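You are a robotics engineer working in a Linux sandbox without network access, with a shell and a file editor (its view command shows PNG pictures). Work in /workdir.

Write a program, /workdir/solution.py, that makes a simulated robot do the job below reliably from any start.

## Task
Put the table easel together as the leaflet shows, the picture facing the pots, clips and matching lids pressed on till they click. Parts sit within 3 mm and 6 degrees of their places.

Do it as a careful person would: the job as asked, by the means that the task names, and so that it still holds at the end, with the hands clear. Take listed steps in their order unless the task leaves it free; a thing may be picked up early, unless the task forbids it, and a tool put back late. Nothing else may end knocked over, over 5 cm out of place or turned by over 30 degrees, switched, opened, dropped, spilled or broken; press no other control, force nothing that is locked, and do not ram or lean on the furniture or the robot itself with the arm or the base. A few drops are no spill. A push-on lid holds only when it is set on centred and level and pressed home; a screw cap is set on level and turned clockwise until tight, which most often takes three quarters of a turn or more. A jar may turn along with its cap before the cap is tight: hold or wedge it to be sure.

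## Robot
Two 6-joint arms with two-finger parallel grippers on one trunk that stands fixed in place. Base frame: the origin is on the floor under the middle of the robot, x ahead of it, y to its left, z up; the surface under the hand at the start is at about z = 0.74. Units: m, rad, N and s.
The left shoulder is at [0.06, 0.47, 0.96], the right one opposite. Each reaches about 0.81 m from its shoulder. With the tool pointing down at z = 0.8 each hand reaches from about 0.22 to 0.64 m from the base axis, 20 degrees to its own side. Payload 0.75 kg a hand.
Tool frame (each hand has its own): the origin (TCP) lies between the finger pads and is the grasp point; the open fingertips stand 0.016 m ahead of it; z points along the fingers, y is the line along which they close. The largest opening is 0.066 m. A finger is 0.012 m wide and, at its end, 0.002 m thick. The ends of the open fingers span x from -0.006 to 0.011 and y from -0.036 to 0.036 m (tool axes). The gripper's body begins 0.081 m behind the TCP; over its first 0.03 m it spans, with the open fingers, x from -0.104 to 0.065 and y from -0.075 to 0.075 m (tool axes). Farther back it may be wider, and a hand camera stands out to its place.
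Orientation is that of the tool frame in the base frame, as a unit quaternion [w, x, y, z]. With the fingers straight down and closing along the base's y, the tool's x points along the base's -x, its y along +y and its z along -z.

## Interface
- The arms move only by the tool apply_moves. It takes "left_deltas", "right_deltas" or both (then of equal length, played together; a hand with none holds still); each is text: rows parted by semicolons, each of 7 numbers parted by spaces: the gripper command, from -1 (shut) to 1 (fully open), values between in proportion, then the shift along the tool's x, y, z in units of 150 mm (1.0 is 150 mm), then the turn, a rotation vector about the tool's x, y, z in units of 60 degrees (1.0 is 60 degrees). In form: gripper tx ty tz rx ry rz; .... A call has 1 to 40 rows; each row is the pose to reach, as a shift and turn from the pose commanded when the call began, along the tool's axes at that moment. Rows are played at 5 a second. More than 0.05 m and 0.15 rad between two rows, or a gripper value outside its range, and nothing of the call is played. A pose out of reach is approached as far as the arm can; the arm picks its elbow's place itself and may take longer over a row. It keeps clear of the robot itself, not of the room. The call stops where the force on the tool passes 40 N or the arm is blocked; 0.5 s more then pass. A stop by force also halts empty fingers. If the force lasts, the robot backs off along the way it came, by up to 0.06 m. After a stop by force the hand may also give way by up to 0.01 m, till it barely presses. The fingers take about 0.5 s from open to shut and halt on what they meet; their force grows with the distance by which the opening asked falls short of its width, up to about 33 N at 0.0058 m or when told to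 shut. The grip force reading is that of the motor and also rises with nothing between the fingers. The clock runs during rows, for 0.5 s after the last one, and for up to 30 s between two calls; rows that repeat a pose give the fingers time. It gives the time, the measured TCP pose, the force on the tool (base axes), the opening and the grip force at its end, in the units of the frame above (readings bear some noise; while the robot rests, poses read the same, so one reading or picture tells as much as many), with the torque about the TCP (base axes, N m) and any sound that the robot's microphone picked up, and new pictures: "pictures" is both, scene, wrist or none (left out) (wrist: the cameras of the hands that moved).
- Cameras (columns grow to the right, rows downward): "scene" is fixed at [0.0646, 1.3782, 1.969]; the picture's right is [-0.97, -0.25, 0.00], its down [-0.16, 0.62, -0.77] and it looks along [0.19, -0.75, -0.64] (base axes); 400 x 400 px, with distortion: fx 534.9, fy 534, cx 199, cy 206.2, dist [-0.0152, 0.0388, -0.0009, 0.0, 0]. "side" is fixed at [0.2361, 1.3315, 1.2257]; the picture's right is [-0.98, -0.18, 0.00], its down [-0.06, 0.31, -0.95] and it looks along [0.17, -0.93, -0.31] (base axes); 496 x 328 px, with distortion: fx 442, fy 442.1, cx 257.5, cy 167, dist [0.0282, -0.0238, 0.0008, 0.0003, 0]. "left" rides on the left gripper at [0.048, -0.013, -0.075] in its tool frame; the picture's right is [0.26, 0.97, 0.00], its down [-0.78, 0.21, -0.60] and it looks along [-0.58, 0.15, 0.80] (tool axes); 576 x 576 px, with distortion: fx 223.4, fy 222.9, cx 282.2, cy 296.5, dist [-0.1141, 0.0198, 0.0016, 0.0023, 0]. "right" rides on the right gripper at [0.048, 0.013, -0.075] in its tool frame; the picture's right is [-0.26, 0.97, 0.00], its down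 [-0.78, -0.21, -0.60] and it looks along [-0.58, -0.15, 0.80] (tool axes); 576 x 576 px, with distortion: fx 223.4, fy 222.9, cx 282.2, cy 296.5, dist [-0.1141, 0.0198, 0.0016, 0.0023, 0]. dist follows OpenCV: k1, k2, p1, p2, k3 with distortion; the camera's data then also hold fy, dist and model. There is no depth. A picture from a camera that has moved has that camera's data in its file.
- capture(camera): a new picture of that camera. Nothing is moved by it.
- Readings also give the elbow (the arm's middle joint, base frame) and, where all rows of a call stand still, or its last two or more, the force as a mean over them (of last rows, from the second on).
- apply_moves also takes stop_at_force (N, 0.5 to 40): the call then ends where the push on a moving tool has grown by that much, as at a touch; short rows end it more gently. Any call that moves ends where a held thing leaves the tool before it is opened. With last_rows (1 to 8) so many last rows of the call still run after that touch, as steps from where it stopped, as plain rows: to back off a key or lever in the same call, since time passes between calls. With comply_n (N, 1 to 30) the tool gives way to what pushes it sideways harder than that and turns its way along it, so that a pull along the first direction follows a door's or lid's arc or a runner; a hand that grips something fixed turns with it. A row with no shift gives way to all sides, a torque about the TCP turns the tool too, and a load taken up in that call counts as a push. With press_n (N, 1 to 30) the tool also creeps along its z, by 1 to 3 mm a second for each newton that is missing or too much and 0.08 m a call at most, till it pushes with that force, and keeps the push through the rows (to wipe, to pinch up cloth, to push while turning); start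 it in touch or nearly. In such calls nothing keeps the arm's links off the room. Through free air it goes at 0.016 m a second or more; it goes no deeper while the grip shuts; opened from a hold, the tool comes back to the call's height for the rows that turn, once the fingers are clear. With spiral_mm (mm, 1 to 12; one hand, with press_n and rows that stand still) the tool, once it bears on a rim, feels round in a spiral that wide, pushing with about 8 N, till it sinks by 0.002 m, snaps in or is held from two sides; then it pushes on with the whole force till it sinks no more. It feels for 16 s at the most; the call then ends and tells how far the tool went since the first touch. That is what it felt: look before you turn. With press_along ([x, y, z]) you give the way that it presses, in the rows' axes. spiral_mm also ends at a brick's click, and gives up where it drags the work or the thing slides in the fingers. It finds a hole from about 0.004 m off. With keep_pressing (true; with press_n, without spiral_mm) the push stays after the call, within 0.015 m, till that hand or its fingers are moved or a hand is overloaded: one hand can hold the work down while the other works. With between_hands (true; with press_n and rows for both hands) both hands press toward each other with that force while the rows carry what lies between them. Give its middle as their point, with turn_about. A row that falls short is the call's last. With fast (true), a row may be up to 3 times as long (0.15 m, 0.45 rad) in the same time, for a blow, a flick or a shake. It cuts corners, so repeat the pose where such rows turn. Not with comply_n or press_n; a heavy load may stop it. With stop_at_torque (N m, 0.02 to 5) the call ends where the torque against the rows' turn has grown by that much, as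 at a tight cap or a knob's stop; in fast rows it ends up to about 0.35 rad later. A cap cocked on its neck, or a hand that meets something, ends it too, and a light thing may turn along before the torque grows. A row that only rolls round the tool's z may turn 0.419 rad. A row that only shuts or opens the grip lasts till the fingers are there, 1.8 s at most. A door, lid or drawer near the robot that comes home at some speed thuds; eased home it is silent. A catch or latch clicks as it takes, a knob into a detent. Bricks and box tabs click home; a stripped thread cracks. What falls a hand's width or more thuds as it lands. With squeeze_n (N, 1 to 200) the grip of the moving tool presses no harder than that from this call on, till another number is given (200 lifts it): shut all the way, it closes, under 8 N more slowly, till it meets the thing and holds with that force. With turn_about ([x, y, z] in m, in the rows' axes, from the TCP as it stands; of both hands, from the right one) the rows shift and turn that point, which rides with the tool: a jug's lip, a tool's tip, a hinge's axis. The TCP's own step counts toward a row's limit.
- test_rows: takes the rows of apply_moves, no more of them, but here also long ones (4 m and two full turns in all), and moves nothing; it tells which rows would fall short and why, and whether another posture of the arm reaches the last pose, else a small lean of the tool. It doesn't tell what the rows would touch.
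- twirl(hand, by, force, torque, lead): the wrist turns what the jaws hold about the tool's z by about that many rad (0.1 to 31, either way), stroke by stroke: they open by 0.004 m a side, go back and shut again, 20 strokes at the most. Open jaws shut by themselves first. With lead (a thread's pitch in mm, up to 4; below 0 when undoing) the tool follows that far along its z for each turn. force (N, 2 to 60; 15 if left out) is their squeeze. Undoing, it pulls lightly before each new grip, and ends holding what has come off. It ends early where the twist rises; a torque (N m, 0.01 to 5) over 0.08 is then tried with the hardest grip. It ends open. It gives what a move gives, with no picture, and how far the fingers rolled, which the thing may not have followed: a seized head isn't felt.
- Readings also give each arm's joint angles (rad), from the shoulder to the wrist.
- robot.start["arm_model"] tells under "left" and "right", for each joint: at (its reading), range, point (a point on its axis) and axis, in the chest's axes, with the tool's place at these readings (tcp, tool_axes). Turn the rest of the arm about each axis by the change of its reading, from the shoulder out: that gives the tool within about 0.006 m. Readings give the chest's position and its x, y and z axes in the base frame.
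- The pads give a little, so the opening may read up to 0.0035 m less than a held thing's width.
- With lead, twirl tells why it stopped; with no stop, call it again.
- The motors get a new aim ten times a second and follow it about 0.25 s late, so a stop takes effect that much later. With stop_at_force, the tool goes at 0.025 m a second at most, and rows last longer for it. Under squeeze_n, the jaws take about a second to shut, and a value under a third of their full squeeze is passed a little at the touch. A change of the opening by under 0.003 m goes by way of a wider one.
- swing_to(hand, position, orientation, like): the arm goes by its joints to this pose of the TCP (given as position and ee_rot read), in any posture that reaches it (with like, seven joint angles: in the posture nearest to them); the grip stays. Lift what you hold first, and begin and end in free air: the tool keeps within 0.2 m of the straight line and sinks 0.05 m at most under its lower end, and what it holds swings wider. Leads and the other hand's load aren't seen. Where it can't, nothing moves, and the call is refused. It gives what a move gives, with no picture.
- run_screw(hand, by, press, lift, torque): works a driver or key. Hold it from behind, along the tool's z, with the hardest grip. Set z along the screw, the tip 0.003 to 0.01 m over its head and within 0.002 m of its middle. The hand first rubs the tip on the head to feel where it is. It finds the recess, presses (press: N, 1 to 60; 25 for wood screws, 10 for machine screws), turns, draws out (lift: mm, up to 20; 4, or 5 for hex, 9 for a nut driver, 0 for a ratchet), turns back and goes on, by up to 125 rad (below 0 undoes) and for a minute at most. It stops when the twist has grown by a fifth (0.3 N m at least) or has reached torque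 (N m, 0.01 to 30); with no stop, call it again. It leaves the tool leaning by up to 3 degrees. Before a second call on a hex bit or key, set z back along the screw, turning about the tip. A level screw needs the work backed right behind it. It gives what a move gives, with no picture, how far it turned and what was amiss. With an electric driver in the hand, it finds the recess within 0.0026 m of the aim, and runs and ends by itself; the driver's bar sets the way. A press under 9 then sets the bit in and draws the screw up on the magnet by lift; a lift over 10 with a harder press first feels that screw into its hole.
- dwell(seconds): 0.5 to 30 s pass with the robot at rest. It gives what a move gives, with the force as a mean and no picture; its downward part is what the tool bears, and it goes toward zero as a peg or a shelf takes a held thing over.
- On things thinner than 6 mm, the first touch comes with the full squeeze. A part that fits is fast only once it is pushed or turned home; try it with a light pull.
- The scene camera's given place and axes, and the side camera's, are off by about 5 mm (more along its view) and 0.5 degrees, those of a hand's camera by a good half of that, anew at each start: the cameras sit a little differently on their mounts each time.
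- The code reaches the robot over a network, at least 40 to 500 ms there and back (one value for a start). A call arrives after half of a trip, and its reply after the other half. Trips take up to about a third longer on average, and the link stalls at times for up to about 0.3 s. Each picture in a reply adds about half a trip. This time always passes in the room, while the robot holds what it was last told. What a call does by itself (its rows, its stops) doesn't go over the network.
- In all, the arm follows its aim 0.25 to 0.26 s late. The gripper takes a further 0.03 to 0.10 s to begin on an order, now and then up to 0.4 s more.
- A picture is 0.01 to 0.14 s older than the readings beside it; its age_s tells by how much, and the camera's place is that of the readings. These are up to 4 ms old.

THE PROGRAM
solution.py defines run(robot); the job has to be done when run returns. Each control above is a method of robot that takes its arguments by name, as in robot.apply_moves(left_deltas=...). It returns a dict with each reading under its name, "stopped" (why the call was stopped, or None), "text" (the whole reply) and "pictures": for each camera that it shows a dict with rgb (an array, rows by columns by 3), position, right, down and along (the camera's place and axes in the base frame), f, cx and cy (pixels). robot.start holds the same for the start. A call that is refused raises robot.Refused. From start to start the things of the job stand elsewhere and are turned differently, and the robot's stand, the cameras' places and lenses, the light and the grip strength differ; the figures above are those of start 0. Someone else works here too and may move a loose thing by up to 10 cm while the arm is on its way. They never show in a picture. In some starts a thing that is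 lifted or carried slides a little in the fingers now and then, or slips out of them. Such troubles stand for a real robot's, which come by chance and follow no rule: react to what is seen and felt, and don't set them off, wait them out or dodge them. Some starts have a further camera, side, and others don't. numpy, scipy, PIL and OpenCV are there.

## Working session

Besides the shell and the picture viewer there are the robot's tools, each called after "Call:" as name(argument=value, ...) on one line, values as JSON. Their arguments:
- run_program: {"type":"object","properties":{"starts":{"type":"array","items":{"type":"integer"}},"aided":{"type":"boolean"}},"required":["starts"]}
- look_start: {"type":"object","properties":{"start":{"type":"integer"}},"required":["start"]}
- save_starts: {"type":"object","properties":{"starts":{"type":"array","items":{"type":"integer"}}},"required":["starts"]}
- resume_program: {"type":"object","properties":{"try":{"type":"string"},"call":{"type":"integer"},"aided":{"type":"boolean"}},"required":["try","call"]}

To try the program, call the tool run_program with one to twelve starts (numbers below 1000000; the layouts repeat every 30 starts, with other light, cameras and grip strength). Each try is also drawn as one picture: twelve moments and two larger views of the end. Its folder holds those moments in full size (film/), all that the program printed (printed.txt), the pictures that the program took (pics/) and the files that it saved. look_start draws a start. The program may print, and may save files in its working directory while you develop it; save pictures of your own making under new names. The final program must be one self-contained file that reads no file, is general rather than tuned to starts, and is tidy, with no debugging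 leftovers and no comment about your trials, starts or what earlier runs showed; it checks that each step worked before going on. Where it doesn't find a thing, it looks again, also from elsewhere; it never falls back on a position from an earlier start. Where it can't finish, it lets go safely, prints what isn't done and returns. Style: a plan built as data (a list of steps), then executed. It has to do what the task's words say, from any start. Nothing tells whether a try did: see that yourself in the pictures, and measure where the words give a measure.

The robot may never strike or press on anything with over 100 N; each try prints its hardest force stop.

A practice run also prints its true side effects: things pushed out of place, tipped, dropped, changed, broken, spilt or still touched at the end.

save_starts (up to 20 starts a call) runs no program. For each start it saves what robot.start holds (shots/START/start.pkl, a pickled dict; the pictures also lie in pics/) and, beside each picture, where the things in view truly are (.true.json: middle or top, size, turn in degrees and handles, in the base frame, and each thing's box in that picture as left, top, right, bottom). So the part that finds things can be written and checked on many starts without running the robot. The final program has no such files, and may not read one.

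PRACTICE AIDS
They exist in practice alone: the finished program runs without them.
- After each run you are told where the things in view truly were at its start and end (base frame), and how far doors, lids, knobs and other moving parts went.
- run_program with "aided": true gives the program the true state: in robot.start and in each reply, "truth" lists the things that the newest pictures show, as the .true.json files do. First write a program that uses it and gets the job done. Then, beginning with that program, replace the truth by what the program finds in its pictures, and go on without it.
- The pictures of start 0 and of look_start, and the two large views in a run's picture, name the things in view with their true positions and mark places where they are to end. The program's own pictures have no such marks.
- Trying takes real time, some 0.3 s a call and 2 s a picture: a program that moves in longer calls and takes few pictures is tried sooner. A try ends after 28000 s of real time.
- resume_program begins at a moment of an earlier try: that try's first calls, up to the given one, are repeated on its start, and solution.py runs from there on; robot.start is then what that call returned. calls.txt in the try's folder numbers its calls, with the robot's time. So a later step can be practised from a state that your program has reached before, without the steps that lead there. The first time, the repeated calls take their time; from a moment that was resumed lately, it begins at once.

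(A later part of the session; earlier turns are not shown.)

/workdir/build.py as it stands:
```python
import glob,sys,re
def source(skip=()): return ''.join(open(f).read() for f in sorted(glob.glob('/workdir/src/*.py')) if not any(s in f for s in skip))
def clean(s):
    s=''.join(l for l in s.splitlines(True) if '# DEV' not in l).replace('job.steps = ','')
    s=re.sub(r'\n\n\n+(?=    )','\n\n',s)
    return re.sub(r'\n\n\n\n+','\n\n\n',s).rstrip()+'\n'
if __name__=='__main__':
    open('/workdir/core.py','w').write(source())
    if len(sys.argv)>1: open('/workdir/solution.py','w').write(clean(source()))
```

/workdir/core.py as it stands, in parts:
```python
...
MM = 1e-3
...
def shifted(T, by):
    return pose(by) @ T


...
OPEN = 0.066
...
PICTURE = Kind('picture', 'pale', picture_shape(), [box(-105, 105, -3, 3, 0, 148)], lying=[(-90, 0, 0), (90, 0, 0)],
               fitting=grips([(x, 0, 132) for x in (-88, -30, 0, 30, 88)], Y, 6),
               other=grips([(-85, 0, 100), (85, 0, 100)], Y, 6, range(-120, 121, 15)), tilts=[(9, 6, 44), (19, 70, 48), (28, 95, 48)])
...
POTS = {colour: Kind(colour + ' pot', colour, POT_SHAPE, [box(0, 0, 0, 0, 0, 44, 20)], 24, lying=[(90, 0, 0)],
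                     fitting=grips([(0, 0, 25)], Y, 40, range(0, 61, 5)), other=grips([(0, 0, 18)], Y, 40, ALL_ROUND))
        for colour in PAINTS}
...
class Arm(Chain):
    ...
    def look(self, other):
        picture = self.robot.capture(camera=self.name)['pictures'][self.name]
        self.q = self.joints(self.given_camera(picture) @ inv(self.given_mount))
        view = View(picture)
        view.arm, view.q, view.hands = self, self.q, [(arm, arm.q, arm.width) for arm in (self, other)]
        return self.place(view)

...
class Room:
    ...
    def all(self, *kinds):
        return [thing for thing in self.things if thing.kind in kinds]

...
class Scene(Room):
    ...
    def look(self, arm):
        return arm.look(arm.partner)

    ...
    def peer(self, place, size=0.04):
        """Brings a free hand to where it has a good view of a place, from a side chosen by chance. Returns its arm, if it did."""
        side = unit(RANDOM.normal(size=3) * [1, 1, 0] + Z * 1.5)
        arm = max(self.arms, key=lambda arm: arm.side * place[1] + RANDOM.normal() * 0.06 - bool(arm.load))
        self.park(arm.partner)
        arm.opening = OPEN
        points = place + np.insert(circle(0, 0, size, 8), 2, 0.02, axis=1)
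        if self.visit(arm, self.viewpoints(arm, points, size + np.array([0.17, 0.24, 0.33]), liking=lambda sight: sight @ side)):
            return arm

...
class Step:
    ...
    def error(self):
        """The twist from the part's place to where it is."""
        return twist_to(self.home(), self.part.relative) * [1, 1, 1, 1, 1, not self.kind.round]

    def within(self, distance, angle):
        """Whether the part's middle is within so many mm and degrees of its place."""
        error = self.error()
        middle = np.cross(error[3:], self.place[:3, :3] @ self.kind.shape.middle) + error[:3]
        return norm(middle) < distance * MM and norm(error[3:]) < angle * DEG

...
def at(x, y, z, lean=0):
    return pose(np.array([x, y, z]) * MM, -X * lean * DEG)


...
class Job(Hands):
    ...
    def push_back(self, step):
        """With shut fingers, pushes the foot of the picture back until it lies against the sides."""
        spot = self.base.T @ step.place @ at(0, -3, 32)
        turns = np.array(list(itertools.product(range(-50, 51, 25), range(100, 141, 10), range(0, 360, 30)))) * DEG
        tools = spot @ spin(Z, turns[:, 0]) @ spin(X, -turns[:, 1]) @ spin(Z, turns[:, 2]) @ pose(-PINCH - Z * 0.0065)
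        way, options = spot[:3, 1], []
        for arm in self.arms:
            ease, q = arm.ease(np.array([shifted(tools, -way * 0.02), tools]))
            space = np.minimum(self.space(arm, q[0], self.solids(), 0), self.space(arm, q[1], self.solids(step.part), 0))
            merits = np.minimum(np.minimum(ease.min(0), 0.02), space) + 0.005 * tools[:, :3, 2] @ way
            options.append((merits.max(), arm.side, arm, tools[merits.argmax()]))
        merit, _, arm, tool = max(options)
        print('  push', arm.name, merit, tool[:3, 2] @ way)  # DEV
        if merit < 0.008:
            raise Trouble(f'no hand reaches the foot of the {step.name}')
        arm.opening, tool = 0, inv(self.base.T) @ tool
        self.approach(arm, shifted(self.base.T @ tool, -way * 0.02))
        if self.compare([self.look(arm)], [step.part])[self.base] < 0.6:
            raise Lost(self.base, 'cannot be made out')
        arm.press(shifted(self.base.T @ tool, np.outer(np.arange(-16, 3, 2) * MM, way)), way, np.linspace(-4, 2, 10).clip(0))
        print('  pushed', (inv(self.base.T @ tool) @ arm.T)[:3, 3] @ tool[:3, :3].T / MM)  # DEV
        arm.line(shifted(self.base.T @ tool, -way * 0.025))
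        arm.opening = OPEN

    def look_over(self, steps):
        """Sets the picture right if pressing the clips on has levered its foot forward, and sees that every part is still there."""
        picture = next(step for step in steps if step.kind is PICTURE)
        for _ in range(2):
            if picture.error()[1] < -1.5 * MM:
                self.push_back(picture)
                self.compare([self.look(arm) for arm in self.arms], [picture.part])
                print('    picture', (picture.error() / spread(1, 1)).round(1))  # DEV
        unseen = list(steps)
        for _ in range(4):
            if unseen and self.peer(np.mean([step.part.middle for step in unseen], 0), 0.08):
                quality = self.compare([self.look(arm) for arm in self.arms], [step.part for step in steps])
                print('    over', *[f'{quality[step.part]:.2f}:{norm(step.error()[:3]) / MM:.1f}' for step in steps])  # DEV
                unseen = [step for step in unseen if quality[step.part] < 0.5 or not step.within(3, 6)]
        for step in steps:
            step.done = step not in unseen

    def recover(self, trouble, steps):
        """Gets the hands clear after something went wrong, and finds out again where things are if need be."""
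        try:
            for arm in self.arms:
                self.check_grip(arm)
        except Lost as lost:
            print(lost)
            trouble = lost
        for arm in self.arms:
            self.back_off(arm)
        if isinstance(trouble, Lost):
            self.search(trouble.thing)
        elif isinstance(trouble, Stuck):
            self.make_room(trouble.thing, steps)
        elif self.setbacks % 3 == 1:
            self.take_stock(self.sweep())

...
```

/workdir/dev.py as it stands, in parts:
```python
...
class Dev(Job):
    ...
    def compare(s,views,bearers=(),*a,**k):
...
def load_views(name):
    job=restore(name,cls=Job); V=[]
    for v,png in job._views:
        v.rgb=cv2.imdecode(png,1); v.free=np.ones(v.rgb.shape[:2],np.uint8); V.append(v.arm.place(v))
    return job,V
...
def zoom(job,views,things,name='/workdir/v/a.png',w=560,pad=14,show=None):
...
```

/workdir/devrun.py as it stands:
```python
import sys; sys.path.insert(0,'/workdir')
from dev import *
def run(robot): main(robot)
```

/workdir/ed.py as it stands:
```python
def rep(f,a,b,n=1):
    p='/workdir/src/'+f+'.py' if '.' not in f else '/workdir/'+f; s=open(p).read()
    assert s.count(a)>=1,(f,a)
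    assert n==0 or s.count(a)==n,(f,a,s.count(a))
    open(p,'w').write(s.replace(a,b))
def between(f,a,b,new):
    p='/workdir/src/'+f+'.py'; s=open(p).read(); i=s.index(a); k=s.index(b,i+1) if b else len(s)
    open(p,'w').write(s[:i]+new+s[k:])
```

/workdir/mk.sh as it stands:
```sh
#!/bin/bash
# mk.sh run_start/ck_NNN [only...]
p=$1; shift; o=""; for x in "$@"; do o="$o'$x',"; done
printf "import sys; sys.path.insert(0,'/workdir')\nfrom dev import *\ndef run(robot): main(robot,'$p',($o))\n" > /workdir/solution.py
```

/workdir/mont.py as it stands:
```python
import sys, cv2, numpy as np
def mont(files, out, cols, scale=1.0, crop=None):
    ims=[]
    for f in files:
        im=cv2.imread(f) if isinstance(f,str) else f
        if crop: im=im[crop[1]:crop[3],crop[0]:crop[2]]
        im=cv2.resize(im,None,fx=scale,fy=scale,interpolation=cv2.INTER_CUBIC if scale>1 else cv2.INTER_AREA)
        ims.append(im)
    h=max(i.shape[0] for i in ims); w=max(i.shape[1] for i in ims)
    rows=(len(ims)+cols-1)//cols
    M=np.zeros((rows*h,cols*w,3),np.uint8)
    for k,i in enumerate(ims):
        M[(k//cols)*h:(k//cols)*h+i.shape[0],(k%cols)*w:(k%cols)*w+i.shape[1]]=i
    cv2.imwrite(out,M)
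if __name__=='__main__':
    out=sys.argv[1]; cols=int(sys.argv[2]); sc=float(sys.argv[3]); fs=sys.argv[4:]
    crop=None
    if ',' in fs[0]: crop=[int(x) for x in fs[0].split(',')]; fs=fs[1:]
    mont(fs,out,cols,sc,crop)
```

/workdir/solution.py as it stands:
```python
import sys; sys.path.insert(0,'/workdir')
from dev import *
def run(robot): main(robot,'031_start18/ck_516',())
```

Call:
resume_program(try="031_start18", call=516)

```text
start 18: the program ran to its end; ended at 861 s after 28 calls; force stops 0; side effects: none; picture: runs/035_start18/film.png
truly, at the start (base frame, m): easel base middle [0.568, -0.023, 0.75], turned 97.0 degrees; green easel side middle [0.657, -0.227, 0.833], turned -96.0 degrees; green easel side middle [0.649, -0.297, 0.833], turned -96.0 degrees; orange cross rail middle [0.372, 0.193, 0.757], turned 90.0 degrees; orange cross rail middle [0.342, 0.232, 0.757], turned -92.0 degrees; picture board middle [0.693, 0.282, 0.828], turned -59.0 degrees; yellow paint pot middle [0.36, -0.327, 0.762], turned 80.0 degrees; red paint pot middle [0.369, -0.067, 0.762], turned 12.0 degrees; brown paint pot middle [0.415, -0.437, 0.762], turned -162.0 degrees; black picture clip middle [0.367, -0.01, 0.755], turned -67.0 degrees; black picture clip middle [0.45, 0.159, 0.755], turned 16.0 degrees; yellow pot lid middle [0.339, -0.458, 0.746], turned 62.0 degrees; red pot lid middle [0.457, -0.257, 0.746], turned -82.0 degrees; brown pot lid middle [0.716, -0.458, 0.746], turned -85.0 degrees; slotted block middle [0.664, -0.263, 0.755], turned -96.0 degrees; slotted rest middle [0.648, 0.255, 0.753], turned -59.0 degrees
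truly, at the end (base frame, m): easel base middle [0.456, 0.018, 0.75], turned -9.0 degrees; green easel side middle [0.55, 0.033, 0.823], turned -9.0 degrees; green easel side middle [0.372, 0.06, 0.823], turned -9.0 degrees; orange cross rail middle [0.465, 0.076, 0.895], turned 171.0 degrees; orange cross rail middle [0.455, 0.004, 0.779], turned 171.0 degrees; picture board middle [0.459, 0.036, 0.856], turned -9.0 degrees; yellow paint pot middle [0.371, -0.036, 0.768], turned -20.0 degrees; red paint pot middle [0.446, -0.048, 0.768], turned 126.0 degrees; brown paint pot middle [0.52, -0.061, 0.768], turned 103.0 degrees; black picture clip middle [0.521, 0.045, 0.922], turned -9.0 degrees; black picture clip middle [0.403, 0.063, 0.922], turned 170.0 degrees; yellow pot lid middle [0.371, -0.036, 0.789], turned -155.0 degrees; red pot lid middle [0.446, -0.048, 0.789], turned 118.0 degrees; brown pot lid middle [0.52, -0.061, 0.789], turned -64.0 degrees
END not done: ['picture', 'yellow pot', 'red pot', 'brown pot'] cpu 14
```

```bash
cd /workdir; cat runs/035_start18/log.txt | cut -c1-200; ls runs/035_start18
```

```text
  push right 0.021385371162460795 0.9848077530122099
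  pushed [1.24186445 1.31033592 0.16513065]
    picture [-0.5 -5.7  0.9 -2.3 -0.2 -0. ]
  push right 0.02169126894877441 0.9848077530122104
  pushed [-0.82631849  1.52962072 -1.723665  ]
    picture [ -0.2 -10.1   2.7  -4.6  -0.4   0.2]
    over 0.77:0.7 0.87:1.8 0.91:1.1 0.91:0.5 0.73:8.8 0.87:0.6 0.77:0.7 0.00:2.1 0.00:1.7 0.00:1.5 0.66:1.3 0.75:0.4 0.76:0.6
    over 0.77:0.7 0.65:1.7 0.00:1.1 0.96:1.0 0.73:11.4 0.87:0.9 0.00:0.7 0.00:2.1 0.00:1.7 0.00:1.5 0.69:1.3 0.73:0.6 0.73:0.2
    over 0.70:0.6 0.68:1.8 0.82:0.8 0.96:1.0 0.68:9.7 0.82:1.6 0.80:0.9 0.00:2.1 0.00:1.7 0.00:1.5 0.78:1.3 0.72:0.4 0.69:0.3
    over 0.75:0.9 0.75:1.7 0.91:0.4 0.93:0.9 0.65:9.4 0.93:2.1 0.79:0.8 0.00:2.1 0.00:1.7 0.00:1.5 0.72:0.9 0.68:0.2 0.71:0.3
END not done: ['picture', 'yellow pot', 'red pot', 'brown pot'] cpu 14
calls.txt
cmp_519.pkl
cmp_523.pkl
cmp_525.pkl
cmp_529.pkl
cmp_533.pkl
cmp_537.pkl
cmp_540.pkl
cmp_543.pkl
film
film.png
log.txt
o_519.jpg
o_523.jpg
o_525.jpg
o_529.jpg
o_533.jpg
o_537.jpg
o_540.jpg
o_543.jpg
pics
printed.txt
solution.py
```

```bash
cd /workdir; export OMP_NUM_THREADS=1 OPENBLAS_NUM_THREADS=1; cat > t12.py <<'E'
from dev import *
from mont import mont
ims=[]
for n in (523,529,533):
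    j,V=load_views('runs/035_start18/cmp_%d.pkl'%n)
    p=j.all(PICTURE)[0]; p.relative=at(0,-.6,44.6,15)
    zoom(j,V,[p],'v/t.png',w=500); im=cv2.imread('v/t.png'); ims+= [im[:500,k*500:(k+1)*500] for k in range(im.shape[1]//500)]
mont(ims,'v/a.png',3)
E
python3 t12.py
```

```text
(no output)
```

View /workdir/v/a.png

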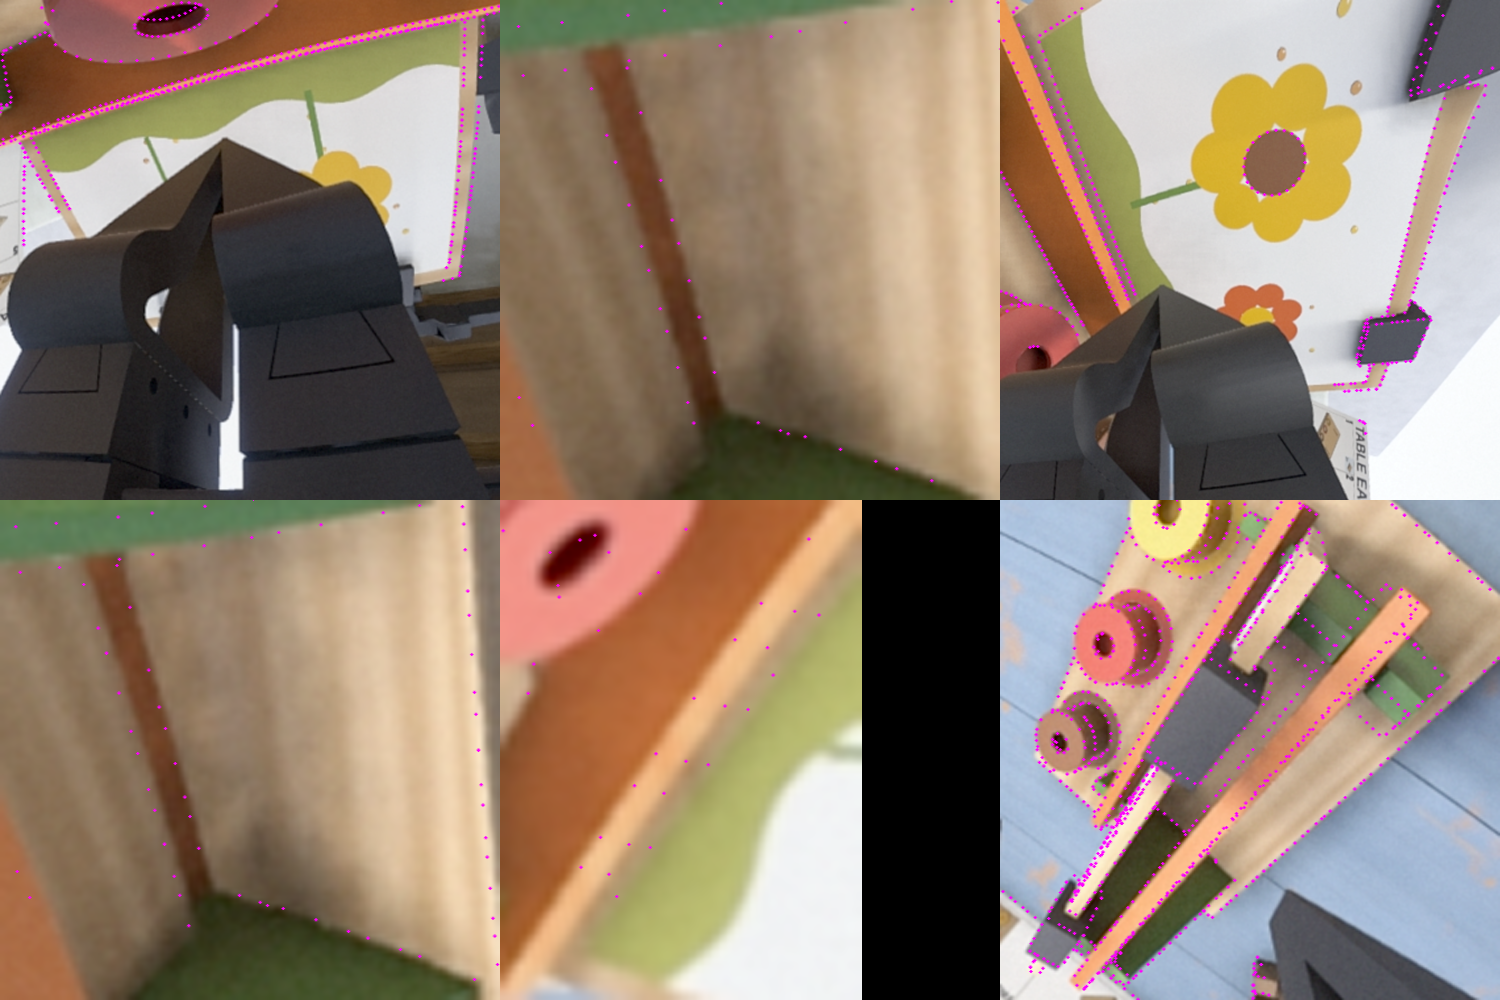

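```bash
cd /workdir; python3 - <<'E'
from ed import *
rep('l_job',"if self.compare([self.look(arm)], [step.part])[self.base] < 0.6:","if self.compare([self.look(arm)], [side.part for side in step.on])[self.base] < 0.6:")
rep('l_job',"""        arm.opening = OPEN

    def look_over""","""        arm.opening, step.part.relative = OPEN, shifted(step.place, X * step.error()[0])

    def look_over""")
between('l_job',"        for _ in range(2):\n            if picture.error()","    def recover(","""        if picture.error()[1] < -2 * MM:
            self.push_back(picture)
        unseen = [step for step in steps if step.kind not in POTS.values()]
        for _ in range(4):
            if unseen and self.peer(np.mean([step.part.middle for step in unseen], 0), 0.1):
                quality = self.compare([self.look(arm) for arm in self.arms], [step.part for step in unseen])
                print('    over', *[f'{step.name} {quality[step.part]:.2f} {(step.error()[:3] / MM).round(1)}' for step in unseen], sep='\\n      ')  # DEV
                unseen = [step for step in unseen if quality[step.part] < 0.5 or not step.within(3, 6)]
        for step in unseen:
            step.done = False

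""")
E
python3 build.py; cp devrun.py solution.py
```

```text
(no output)
```

Call:
run_program(starts=[0,3,4,5,6,8,9,10])

```text
start 0: the program ran to its end; ended at 937 s after 339 calls; force stops 0; side effects: ea pot yellow is still touched; picture: runs/036_start0/film.png
truly, at the start (base frame, m): easel base middle [0.438, 0.041, 0.75], turned -92.0 degrees; green easel side middle [0.505, -0.204, 0.833], turned -89.0 degrees; green easel side middle [0.507, -0.274, 0.833], turned -89.0 degrees; orange cross rail middle [0.29, 0.259, 0.757], turned -85.0 degrees; orange cross rail middle [0.551, 0.375, 0.757], turned 119.0 degrees; picture board middle [0.511, 0.344, 0.828], turned -73.0 degrees; yellow paint pot middle [0.671, -0.292, 0.762], turned 22.0 degrees; red paint pot middle [0.412, -0.136, 0.762], turned 108.0 degrees; brown paint pot middle [0.389, -0.249, 0.762], turned -18.0 degrees; black picture clip middle [0.614, 0.217, 0.755], turned -111.0 degrees; black picture clip middle [0.372, 0.461, 0.755], turned -168.0 degrees; yellow pot lid middle [0.221, 0.157, 0.746], turned -146.0 degrees; red pot lid middle [0.267, 0.013, 0.746], turned 0.0 degrees; brown pot lid middle [0.28, -0.119, 0.746], turned -168.0 degrees; slotted rest middle [0.461, 0.329, 0.753], turned -73.0 degrees; slotted block middle [0.517, -0.239, 0.755], turned -89.0 degrees
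truly, at the end (base frame, m): easel base middle [0.439, 0.058, 0.75], turned -53.0 degrees; green easel side middle [0.409, 0.147, 0.823], turned -53.0 degrees; green easel side middle [0.517, 0.003, 0.823], turned -53.0 degrees; orange cross rail middle [0.487, 0.093, 0.895], turned 127.0 degrees; orange cross rail middle [0.429, 0.049, 0.779], turned 127.0 degrees; picture board middle [0.454, 0.066, 0.856], turned -53.0 degrees; yellow paint pot middle [0.599, -0.322, 1.155], turned 22.0 degrees; red paint pot middle [0.412, -0.136, 0.762], turned 108.0 degrees; brown paint pot middle [0.389, -0.249, 0.762], turned -18.0 degrees; black picture clip middle [0.506, 0.03, 0.921], turned -53.0 degrees; black picture clip middle [0.434, 0.126, 0.921], turned 127.0 degrees; yellow pot lid middle [0.221, 0.157, 0.746], turned -146.0 degrees; red pot lid middle [0.267, 0.013, 0.746], turned 0.0 degrees; brown pot lid middle [0.28, -0.119, 0.746], turned -168.0 degrees; slotted rest middle [0.461, 0.329, 0.753], turned -73.0 degrees; slotted block middle [0.517, -0.238, 0.755], turned -89.0 degrees
the right arm finds no free way
END not done: ['yellow pot', 'red pot', 'brown pot', 'yellow lid', 'red lid', 'brown lid'] cpu 349

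start 3: the program ran to its end; ended at 899 s after 450 calls; force stops 0; side effects: none; picture: runs/036_start3/film.png
truly, at the start (base frame, m): easel base middle [0.548, -0.072, 0.75], turned 169.0 degrees; green easel side middle [0.443, -0.395, 0.833], turned -80.0 degrees; green easel side middle [0.456, -0.464, 0.833], turned -80.0 degrees; orange cross rail middle [0.334, 0.307, 0.757], turned 78.0 degrees; orange cross rail middle [0.432, 0.231, 0.771], turned -112.0 degrees; picture board middle [0.529, 0.193, 0.828], turned -112.0 degrees; yellow paint pot middle [0.308, -0.35, 0.762], turned 30.0 degrees; red paint pot middle [0.526, -0.268, 0.762], turned -172.0 degrees; brown paint pot middle [0.389, -0.289, 0.762], turned -54.0 degrees; black picture clip middle [0.321, 0.053, 0.755], turned 118.0 degrees; black picture clip middle [0.346, 0.123, 0.755], turned 115.0 degrees; yellow pot lid middle [0.6, -0.305, 0.746], turned 49.0 degrees; red pot lid middle [0.342, -0.215, 0.746], turned 88.0 degrees; brown pot lid middle [0.357, -0.131, 0.746], turned 70.0 degrees; slotted block middle [0.46, -0.427, 0.755], turned -80.0 degrees; slotted rest middle [0.481, 0.212, 0.753], turned -112.0 degrees
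truly, at the end (base frame, m): easel base middle [0.393, -0.115, 0.75], turned -82.0 degrees; green easel side middle [0.434, -0.2, 0.823], turned -82.0 degrees; green easel side middle [0.409, -0.021, 0.823], turned -82.0 degrees; orange cross rail middle [0.379, -0.116, 0.779], turned 98.0 degrees; orange cross rail middle [0.452, -0.106, 0.895], turned -82.0 degrees; picture board middle [0.411, -0.11, 0.856], turned -82.0 degrees; yellow paint pot middle [0.316, -0.05, 0.768], turned 87.0 degrees; red paint pot middle [0.325, -0.123, 0.768], turned -71.0 degrees; brown paint pot middle [0.337, -0.199, 0.768], turned 177.0 degrees; black picture clip middle [0.421, -0.049, 0.922], turned 98.0 degrees; black picture clip middle [0.437, -0.167, 0.922], turned 98.0 degrees; yellow pot lid middle [0.316, -0.05, 0.789], turned 41.0 degrees; red pot lid middle [0.325, -0.123, 0.789], turned -43.0 degrees; brown pot lid middle [0.337, -0.199, 0.789], turned 168.0 degrees; slotted block middle [0.46, -0.427, 0.755], turned -80.0 degrees; slotted rest middle [0.478, 0.213, 0.753], turned -112.0 degrees
END not done: [] cpu 164

start 4: the program ran to its end; ended at 844 s after 418 calls; force stops 0; side effects: none; picture: runs/036_start4/film.png
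truly, at the start (base frame, m): easel base middle [0.523, 0.04, 0.75], turned 3.0 degrees; green easel side middle [0.48, -0.25, 0.833], turned -93.0 degrees; green easel side middle [0.477, -0.32, 0.833], turned -93.0 degrees; orange cross rail middle [0.467, 0.303, 0.771], turned -88.0 degrees; orange cross rail middle [0.247, 0.215, 0.757], turned -88.0 degrees; picture board middle [0.519, 0.305, 0.828], turned -88.0 degrees; yellow paint pot middle [0.362, -0.306, 0.762], turned -34.0 degrees; red paint pot middle [0.32, -0.126, 0.762], turned -27.0 degrees; brown paint pot middle [0.613, -0.184, 0.762], turned 69.0 degrees; black picture clip middle [0.329, 0.315, 0.755], turned 55.0 degrees; black picture clip middle [0.577, 0.299, 0.755], turned 179.0 degrees; yellow pot lid middle [0.634, -0.319, 0.746], turned -61.0 degrees; red pot lid middle [0.465, -0.132, 0.746], turned -145.0 degrees; brown pot lid middle [0.271, -0.229, 0.746], turned 66.0 degrees; slotted block middle [0.489, -0.285, 0.755], turned -93.0 degrees; slotted rest middle [0.467, 0.303, 0.753], turned -88.0 degrees
truly, at the end (base frame, m): easel base middle [0.46, 0.036, 0.75], turned -27.0 degrees; green easel side middle [0.393, 0.103, 0.823], turned -27.0 degrees; green easel side middle [0.554, 0.022, 0.823], turned -27.0 degrees; orange cross rail middle [0.454, 0.025, 0.779], turned -27.0 degrees; orange cross rail middle [0.487, 0.089, 0.895], turned 153.0 degrees; picture board middle [0.47, 0.053, 0.856], turned -27.0 degrees; yellow paint pot middle [0.364, 0.01, 0.768], turned 52.0 degrees; red paint pot middle [0.431, -0.023, 0.768], turned -127.0 degrees; brown paint pot middle [0.498, -0.057, 0.768], turned 136.0 degrees; black picture clip middle [0.424, 0.096, 0.922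], turned -27.0 degrees; black picture clip middle [0.531, 0.042, 0.922], turned 153.0 degrees; yellow pot lid middle [0.364, 0.01, 0.789], turned -116.0 degrees; red pot lid middle [0.431, -0.023, 0.789], turned 144.0 degrees; brown pot lid middle [0.498, -0.057, 0.789], turned 100.0 degrees; slotted rest middle [0.466, 0.303, 0.753], turned -87.0 degrees; slotted block middle [0.489, -0.285, 0.755], turned -93.0 degrees
the yellow pot is not in its place
END not done: [] cpu 162

start 5: the program ran to its end; ended at 692 s after 398 calls; force stops 0; side effects: none; picture: runs/036_start5/film.png
truly, at the start (base frame, m): easel base middle [0.37, 0.073, 0.75], turned -102.0 degrees; green easel side middle [0.442, -0.203, 0.833], turned -89.0 degrees; green easel side middle [0.444, -0.273, 0.833], turned -89.0 degrees; orange cross rail middle [0.354, 0.383, 0.757], turned 97.0 degrees; orange cross rail middle [0.613, 0.156, 0.757], turned 88.0 degrees; picture board middle [0.511, 0.368, 0.828], turned -75.0 degrees; yellow paint pot middle [0.552, 0.057, 0.762], turned -102.0 degrees; red paint pot middle [0.31, -0.13, 0.762], turned -25.0 degrees; brown paint pot middle [0.244, -0.147, 0.762], turned -77.0 degrees; black picture clip middle [0.294, 0.276, 0.755], turned -42.0 degrees; black picture clip middle [0.259, 0.409, 0.755], turned 54.0 degrees; yellow pot lid middle [0.363, -0.358, 0.746], turned 120.0 degrees; red pot lid middle [0.394, -0.471, 0.746], turned -138.0 degrees; brown pot lid middle [0.275, -0.23, 0.746], turned -124.0 degrees; slotted rest middle [0.461, 0.354, 0.753], turned -75.0 degrees; slotted block middle [0.454, -0.237, 0.755], turned -89.0 degrees
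truly, at the end (base frame, m): easel base middle [0.369, 0.038, 0.75], turned -63.0 degrees; green easel side middle [0.353, 0.132, 0.823], turned -63.0 degrees; green easel side middle [0.436, -0.028, 0.823], turned -63.0 degrees; orange cross rail middle [0.421, 0.066, 0.895], turned 118.0 degrees; orange cross rail middle [0.357, 0.033, 0.779], turned 117.0 degrees; picture board middle [0.384, 0.046, 0.856], turned -63.0 degrees; yellow paint pot middle [0.275, 0.074, 0.768], turned 33.0 degrees; red paint pot middle [0.309, 0.008, 0.768], turned 43.0 degrees; brown paint pot middle [0.344, -0.059, 0.768], turned 129.0 degrees; black picture clip middle [0.374, 0.108, 0.921], turned -62.0 degrees; black picture clip middle [0.429, 0.002, 0.921], turned 118.0 degrees; yellow pot lid middle [0.275, 0.074, 0.789], turned 88.0 degrees; red pot lid middle [0.309, 0.008, 0.789], turned 129.0 degrees; brown pot lid middle [0.344, -0.059, 0.789], turned 27.0 degrees; slotted rest middle [0.46, 0.354, 0.753], turned -75.0 degrees; slotted block middle [0.454, -0.238, 0.755], turned -89.0 degrees
the base is not in its place
END not done: [] cpu 159

start 6: the program ran to its end; ended at 961 s after 433 calls; force stops 0; side effects: none; picture: runs/036_start6/film.png
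truly, at the start (base frame, m): easel base middle [0.525, -0.004, 0.75], turned -180.0 degrees; green easel side middle [0.48, -0.225, 0.833], turned -114.0 degrees; green easel side middle [0.451, -0.289, 0.833], turned -114.0 degrees; orange cross rail middle [0.556, 0.264, 0.771], turned -107.0 degrees; orange cross rail middle [0.329, 0.301, 0.757], turned -83.0 degrees; picture board middle [0.605, 0.249, 0.828], turned -107.0 degrees; yellow paint pot middle [0.457, -0.533, 0.762], turned -121.0 degrees; red paint pot middle [0.628, -0.206, 0.762], turned -25.0 degrees; brown paint pot middle [0.651, -0.271, 0.762], turned 1.0 degrees; black picture clip middle [0.432, 0.239, 0.755], turned -61.0 degrees; black picture clip middle [0.316, 0.097, 0.755], turned 106.0 degrees; yellow pot lid middle [0.341, -0.328, 0.746], turned -168.0 degrees; red pot lid middle [0.325, -0.415, 0.746], turned 141.0 degrees; brown pot lid middle [0.325, -0.106, 0.746], turned 35.0 degrees; slotted rest middle [0.556, 0.264, 0.753], turned -107.0 degrees; slotted block middle [0.476, -0.261, 0.755], turned -114.0 degrees
truly, at the end (base frame, m): easel base middle [0.417, 0.032, 0.75], turned -58.0 degrees; green easel side middle [0.394, 0.124, 0.823], turned -58.0 degrees; green easel side middle [0.488, -0.03, 0.823], turned -58.0 degrees; orange cross rail middle [0.405, 0.025, 0.779], turned 121.0 degrees; orange cross rail middle [0.467, 0.063, 0.895], turned 121.0 degrees; picture board middle [0.431, 0.042, 0.856], turned -59.0 degrees; yellow paint pot middle [0.32, 0.062, 0.768], turned 105.0 degrees; red paint pot middle [0.359, -0.003, 0.768], turned 20.0 degrees; brown paint pot middle [0.556, -0.463, 0.762], turned -95.0 degrees; black picture clip middle [0.416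, 0.104, 0.921], turned -59.0 degrees; black picture clip middle [0.478, 0.001, 0.921], turned -58.0 degrees; yellow pot lid middle [0.341, -0.328, 0.746], turned -168.0 degrees; red pot lid middle [0.325, -0.415, 0.746], turned 141.0 degrees; brown pot lid middle [0.325, -0.106, 0.746], turned 35.0 degrees; slotted block middle [0.476, -0.261, 0.755], turned -114.0 degrees; slotted rest middle [0.553, 0.264, 0.753], turned -106.0 degrees
the base is not in its place
the right arm finds no free way
END not done: ['brown pot', 'yellow lid', 'red lid', 'brown lid'] cpu 349

start 8: the program ran to its end; ended at 893 s after 356 calls; force stops 0; side effects: none; picture: runs/036_start8/film.png
truly, at the start (base frame, m): easel base middle [0.503, -0.022, 0.75], turned -94.0 degrees; green easel side middle [0.527, -0.252, 0.833], turned -116.0 degrees; green easel side middle [0.496, -0.315, 0.833], turned -116.0 degrees; orange cross rail middle [0.34, 0.259, 0.757], turned -82.0 degrees; orange cross rail middle [0.428, 0.312, 0.771], turned -77.0 degrees; picture board middle [0.53, 0.336, 0.828], turned -77.0 degrees; yellow paint pot middle [0.362, -0.28, 0.762], turned 96.0 degrees; red paint pot middle [0.662, -0.154, 0.762], turned 62.0 degrees; brown paint pot middle [0.654, -0.291, 0.762], turned -90.0 degrees; black picture clip middle [0.321, 0.04, 0.755], turned -25.0 degrees; black picture clip middle [0.302, 0.104, 0.755], turned -137.0 degrees; yellow pot lid middle [0.333, -0.043, 0.746], turned -120.0 degrees; red pot lid middle [0.346, -0.124, 0.746], turned -173.0 degrees; brown pot lid middle [0.327, -0.377, 0.746], turned 101.0 degrees; slotted block middle [0.521, -0.289, 0.755], turned -116.0 degrees; slotted rest middle [0.479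, 0.324, 0.753], turned -77.0 degrees
truly, at the end (base frame, m): easel base middle [0.468, 0.031, 0.75], turned -36.0 degrees; green easel side middle [0.413, 0.108, 0.823], turned -36.0 degrees; green easel side middle [0.557, 0.001, 0.823], turned -36.0 degrees; orange cross rail middle [0.503, 0.079, 0.895], turned -36.0 degrees; orange cross rail middle [0.46, 0.02, 0.779], turned -36.0 degrees; picture board middle [0.478, 0.046, 0.856], turned -36.0 degrees; yellow paint pot middle [0.367, 0.021, 0.768], turned 28.0 degrees; red paint pot middle [0.618, -0.171, 0.762], turned 43.0 degrees; brown paint pot middle [0.654, -0.291, 0.762], turned -90.0 degrees; black picture clip middle [0.441, 0.096, 0.922], turned 144.0 degrees; black picture clip middle [0.537, 0.025, 0.922], turned 143.0 degrees; yellow pot lid middle [0.333, -0.043, 0.746], turned -120.0 degrees; red pot lid middle [0.346, -0.124, 0.746], turned -173.0 degrees; brown pot lid middle [0.327, -0.377, 0.746], turned 101.0 degrees; slotted rest middle [0.481, 0.324, 0.753], turned -77.0 degrees; slotted block middle [0.521, -0.289, 0.755], turned -116.0 degrees
the right arm finds no free way
END not done: ['red pot', 'brown pot', 'yellow lid', 'red lid', 'brown lid'] cpu 348

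start 9: the program ran to its end; ended at 639 s after 400 calls; force stops 0; side effects: none; picture: runs/036_start9/film.png
truly, at the start (base frame, m): easel base middle [0.49, 0.068, 0.75], turned -92.0 degrees; green easel side middle [0.495, -0.194, 0.833], turned -89.0 degrees; green easel side middle [0.496, -0.264, 0.833], turned -89.0 degrees; orange cross rail middle [0.58, 0.332, 0.757], turned 93.0 degrees; orange cross rail middle [0.342, 0.237, 0.757], turned -178.0 degrees; picture board middle [0.491, 0.356, 0.828], turned -91.0 degrees; yellow paint pot middle [0.342, -0.187, 0.762], turned 105.0 degrees; red paint pot middle [0.4, -0.114, 0.762], turned 42.0 degrees; brown paint pot middle [0.712, -0.231, 0.762], turned -128.0 degrees; black picture clip middle [0.302, 0.305, 0.755], turned -55.0 degrees; black picture clip middle [0.317, 0.076, 0.755], turned 92.0 degrees; yellow pot lid middle [0.262, -0.194, 0.746], turned 99.0 degrees; red pot lid middle [0.287, -0.028, 0.746], turned 168.0 degrees; brown pot lid middle [0.515, -0.365, 0.746], turned 29.0 degrees; slotted rest middle [0.439, 0.357, 0.753], turned -91.0 degrees; slotted block middle [0.507, -0.228, 0.755], turned -89.0 degrees
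truly, at the end (base frame, m): easel base middle [0.486, 0.024, 0.75], turned -23.0 degrees; green easel side middle [0.415, 0.086, 0.823], turned -23.0 degrees; green easel side middle [0.581, 0.016, 0.823], turned -23.0 degrees; orange cross rail middle [0.481, 0.012, 0.779], turned -23.0 degrees; orange cross rail middle [0.509, 0.079, 0.895], turned -23.0 degrees; picture board middle [0.494, 0.042, 0.856], turned -23.0 degrees; yellow paint pot middle [0.391, -0.008, 0.768], turned 2.0 degrees; red paint pot middle [0.46, -0.037, 0.768], turned -79.0 degrees; brown paint pot middle [0.529, -0.067, 0.768], turned -140.0 degrees; black picture clip middle [0.446, 0.081, 0.922], turned -23.0 degrees; black picture clip middle [0.556, 0.034, 0.922], turned 157.0 degrees; yellow pot lid middle [0.391, -0.008, 0.789], turned -43.0 degrees; red pot lid middle [0.46, -0.037, 0.789], turned -82.0 degrees; brown pot lid middle [0.529, -0.067, 0.789], turned 66.0 degrees; slotted rest middle [0.439, 0.357, 0.753], turned -91.0 degrees; slotted block middle [0.507, -0.228, 0.755], turned -89.0 degrees
END not done: [] cpu 133

start 10: the program ran to its end; ended at 680 s after 322 calls; force stops 0; side effects: none; picture: runs/036_start10/film.png
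truly, at the start (base frame, m): easel base middle [0.52, 0.076, 0.75], turned 176.0 degrees; green easel side middle [0.58, -0.177, 0.833], turned -87.0 degrees; green easel side middle [0.583, -0.247, 0.833], turned -87.0 degrees; orange cross rail middle [0.63, 0.313, 0.757], turned -122.0 degrees; orange cross rail middle [0.296, 0.241, 0.757], turned -89.0 degrees; picture board middle [0.585, 0.363, 0.828], turned -104.0 degrees; yellow paint pot middle [0.344, -0.245, 0.762], turned -146.0 degrees; red paint pot middle [0.689, -0.083, 0.762], turned -3.0 degrees; brown paint pot middle [0.477, -0.319, 0.762], turned -81.0 degrees; black picture clip middle [0.409, 0.377, 0.755], turned 127.0 degrees; black picture clip middle [0.361, 0.468, 0.755], turned 5.0 degrees; yellow pot lid middle [0.442, -0.148, 0.746], turned -120.0 degrees; red pot lid middle [0.459, -0.224, 0.746], turned 15.0 degrees; brown pot lid middle [0.352, -0.159, 0.746], turned 90.0 degrees; slotted rest middle [0.534, 0.376, 0.753], turned -104.0 degrees
truly, at the end (base frame, m): easel base middle [0.442, 0.052, 0.75], turned -48.0 degrees; green easel side middle [0.403, 0.138, 0.823], turned -48.0 degrees; green easel side middle [0.523, 0.004, 0.823], turned -48.0 degrees; orange cross rail middle [0.431, 0.043, 0.779], turned 132.0 degrees; orange cross rail middle [0.486, 0.091, 0.895], turned 132.0 degrees; picture board middle [0.454, 0.062, 0.855], turned -48.0 degrees; yellow paint pot middle [0.342, 0.063, 0.768], turned 76.0 degrees; red paint pot middle [0.689, -0.083, 0.762], turned -3.0 degrees; brown paint pot middle [0.477, -0.319, 0.762], turned -81.0 degrees; black picture clip middle [0.509, 0.031, 0.92], turned 131.0 degrees; black picture clip middle [0.429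, 0.121, 0.92], turned -49.0 degrees; yellow pot lid middle [0.442, -0.148, 0.746], turned -120.0 degrees; red pot lid middle [0.459, -0.224, 0.746], turned 15.0 degrees; brown pot lid middle [0.352, -0.159, 0.746], turned 90.0 degrees; slotted rest middle [0.533, 0.376, 0.753], turned -103.0 degrees
no hand can bring the red pot there
END not done: ['red pot', 'brown pot', 'yellow lid', 'red lid', 'brown lid'] cpu 187
```

```bash
cd /workdir; for s in 0 6 8 10; do echo == $s; sed -n '/^yellow pot/,$p' runs/036_start$s/log.txt | grep -v '^    \|confirm\|^[a-z]* pot$' | cut -c1-150 | uniq | head -16; ls runs/036_start$s/ck*trouble* | tr '\n' ' ' | sed 's/runs[^ ]*ck_//g; s/_trouble.pkl//g'; echo; done; cat why.py; cat paper.py
```

```text
== 0
  leg yellow pot [ 0.67 -0.28  0.74] right [ 0.  0. 25.] lean 25 variant 12 [0.34 0.08 0.75] True None
  width 0.0388
the right arm finds no free way
  leg yellow pot [ 0.67 -0.28  0.85] right [ 0.  0. 25.] lean 25 variant 0 [0.34 0.08 0.75] True None
the right arm finds no free way
  leg yellow pot [ 0.67 -0.28  0.93] right [ 0.  0. 25.] lean 25 variant 0 [0.34 0.08 0.75] True None
the right arm finds no free way
  leg yellow pot [ 0.66 -0.28  1.  ] right [ 0.  0. 25.] lean 25 variant 0 [0.34 0.08 0.75] True None
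the right arm finds no free way
  leg yellow pot [ 0.65 -0.29  1.03] right [ 0.  0. 25.] lean 25 variant 0 [0.34 0.08 0.75] True None
the right arm finds no free way
  leg yellow pot [ 0.64 -0.29  1.05] right [ 0.  0. 25.] lean 25 variant 0 [0.34 0.08 0.75] True None
the right arm finds no free way
  leg yellow pot [ 0.63 -0.3   1.08] right [ 0.  0. 25.] lean 25 variant 0 [0.34 0.08 0.75] True None
the right arm finds no free way
  leg yellow pot [ 0.62 -0.3   1.1 ] right [ 0.  0. 25.] lean 25 variant 0 [0.34 0.08 0.75] True None
264 267 286 289 292 311 314 317 336 
== 6
  leg yellow pot [ 0.46 -0.53  0.74] right [ 0.  0. 25.] lean 10 variant 0 [0.32 0.06 0.75] True None
  width 0.0382
  leg red pot [ 0.63 -0.2   0.74] right [ 0.  0. 25.] lean 25 variant 12 [ 0.36 -0.    0.75] True None
  width 0.0386
  leg brown pot [ 0.66 -0.27  0.74] right [ 0.  0. 25.] lean 25 variant 12 [ 0.4  -0.07  0.75] True None
  width 0.0386
the right arm finds no free way
  leg brown pot [ 0.66 -0.27  0.85] right [ 0.  0. 25.] lean 25 variant 0 [ 0.4  -0.07  0.75] True None
the right arm finds no free way
  leg brown pot [ 0.66 -0.27  0.93] right [ 0.  0. 25.] lean 25 variant 0 [ 0.4  -0.07  0.75] True None
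the right arm finds no free way
  leg brown pot [ 0.66 -0.27  1.  ] right [ 0.  0. 25.] lean 25 variant 0 [ 0.4  -0.07  0.75] True None
the right arm finds no free way
  leg brown pot [ 0.64 -0.27  1.06] right [ 0.  0. 25.] lean 25 variant 0 [ 0.4  -0.07  0.75] True None
the right arm finds no free way
  leg brown pot [ 0.63 -0.28  1.08] right [ 0.  0. 25.] lean 25 variant 0 [ 0.4  -0.07  0.75] True None
052 349 352 371 374 377 396 399 402 421 
== 8
  leg yellow pot [ 0.36 -0.28  0.74] right [ 0.  0. 25.] lean 5 variant 0 [0.37 0.02 0.75] True None
  width 0.0384
  leg red pot [ 0.67 -0.16  0.74] right [ 0.  0. 25.] lean 35 variant 13 [ 0.43 -0.03  0.75] True None
  width 0.0387
the right arm finds no free way
  leg red pot [ 0.66 -0.16  0.84] right [ 0.  0. 25.] lean 35 variant 0 [ 0.43 -0.03  0.75] True None
the right arm finds no free way
  leg red pot [ 0.66 -0.16  0.92] right [ 0.  0. 25.] lean 35 variant 0 [ 0.43 -0.03  0.75] True None
the right arm finds no free way
  leg red pot [ 0.65 -0.16  0.99] right [ 0.  0. 25.] lean 35 variant 0 [ 0.43 -0.03  0.75] True None
the right arm finds no free way
  leg red pot [ 0.64 -0.17  1.03] right [ 0.  0. 25.] lean 35 variant 0 [ 0.43 -0.03  0.75] True None
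the right arm finds no free way
  leg red pot [ 0.63 -0.18  1.04] right [ 0.  0. 25.] lean 35 variant 0 [ 0.43 -0.03  0.75] True None
the right arm finds no free way
  leg red pot [ 0.63 -0.18  1.06] right [ 0.  0. 25.] lean 35 variant 0 [ 0.43 -0.03  0.75] True None
272 275 294 297 300 319 322 325 344 
== 10
  leg yellow pot [ 0.35 -0.25  0.74] right [ 0.  0. 25.] lean 10 variant 0 [0.34 0.06 0.75] True None
  width 0.0381
no hand can bring the red pot there
  base [0.45 0.05] -48 -> [0.45 0.05] -48 ['red pot']
  base [0.45 0.05] -48 -> [0.45 0.05] -48 []
no hand can bring the red pot there
  base [0.45 0.05] -48 -> [0.45 0.05] -48 []
no hand can bring the red pot there
  base [0.45 0.05] -48 -> [0.45 0.05] -48 ['red pot']
  base [0.45 0.05] -48 -> [0.45 0.05] -48 []
no hand can bring the red pot there
  base [0.45 0.05] -48 -> [0.45 0.05] -48 []
no hand can bring the red pot there
  base [0.45 0.05] -48 -> [0.45 0.05] -48 ['red pot']
  base [0.45 0.05] -48 -> [0.45 0.05] -48 []
no hand can bring the red pot there
285 294 296 298 306 308 309 317 319 
from dev import *
import sys,glob
j=restore(glob.glob(sys.argv[1]+'*')[0],cls=Job); st=[s for s in j.steps if not s.done][0]; k=KINDS[sys.argv[2]] if len(sys.argv)>2 else st.kind; T=j.base.T@st.entry
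P=apply(k.grips,PINCH[None])[:,0]; lean=np.arccos(-k.grips[:,2,2].clip(-1,1))/DEG
def show(m,label):
    out={}
    for s,g in zip(*np.nonzero(m>0)): out.setdefault((tuple((P[g]/MM).round().astype(int).tolist()),round(k.widths[g]*1e3),bool(k.fitting[g])),{}).setdefault(int(round(lean[g])),[]).append(m[s,g])
    print('  ',label,'none' if not out else '')
    for key,v in out.items(): print('      ',key,' '.join('%d:%.0f'%(a,max(b)*1e3) for a,b in sorted(v.items())))
print('step',st.name)
for th in [t for t in j.all(k) if t.carrier is None]:
    for a in j.arms:
        m=j.holds(a,k,th.T,way_out(th),j.solids(th),askew=True); show(m,'%s take %s'%(a.name,th.T[:3,3].round(2)))
        if (m<=0).all():
            show(j.holds(a,k,th.T,way_out(th),[TABLE_TOP],askew=True),'  ...with only the table')
            print('       blocked by',[o.kind.name for o in j.things if o is not th and (j.holds(a,k,th.T,way_out(th),j.solids(th,o),askew=True)>0).any()])
if k is st.kind:
  for a in j.arms: show(j.holds(a,k,T,way_in(st,T),j.solids(),k.fitting),a.name+' give')
"""dry run of the planning on saved scenes: no robot, no pictures"""
from dev import *
import sys,time,core
ROUTES='-r' in sys.argv
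class PaperArm(Arm):
    def follow(s,path,tendency=0,lead=0): s.q=path[-1].copy(); s.clicks=1
    def fingers(s,opening,**k): s.opening=min(opening,OPEN); s.width=opening or s.want-.001
    def settle(s): pass
class Paper(Job):
    def ck(s,l):
        if l=='trouble' and not hasattr(s,'saved'): s.saved=1; c=copy.copy(s); s.__class__=Job; [setattr(a,'__class__',Arm) for a in s.arms]; save(s,'stuck/%s.pkl'%n.replace('/','_')); s.__class__=Paper; [setattr(a,'__class__',PaperArm) for a in s.arms]
    def look(s,arm): return None
    def confirm(s,*a): return True
    def inspect(s,arm): pass
    def compare(s,views,bearers=(),sd=None): return {t:1 for t in s.things}
    def grasp(s,arm,thing,number,variant=0):
        arm.want=thing.kind.widths[number]; arm.width=min(arm.want+thing.kind.gapes[variant],OPEN); super().grasp(arm,thing,number,variant)
    def route(s,arm,goal): return super().route(arm,goal) if ROUTES else np.array([arm.q,goal])
    def viewpoints(s,*a,**k): return super().viewpoints(*a,**k) if ROUTES else []
    def search(s,lost): pass
    def sweep(s): return []
    def take_stock(s,*a): pass
Insertion.say=lambda *a:None
for n in [a for a in sys.argv[1:] if a[0]!='-']:
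    t=time.time(); print('=====',n)
    j=restore(f'scenes/{n}.pkl' if n.isdigit() else n,cls=Paper); j.robot.Refused=KeyError; j.stubborn=set(); j.setbacks=0
    for a in j.arms: a.__class__=PaperArm; a.clicks=0; a.drift=np.zeros(6)
    steps=j.steps=leaflet_steps(j.wells); j.work(steps); print('#####',n,'not done',[s.name for s in steps if not s.done],'%.0fs'%(time.time()-t),flush=True)
```

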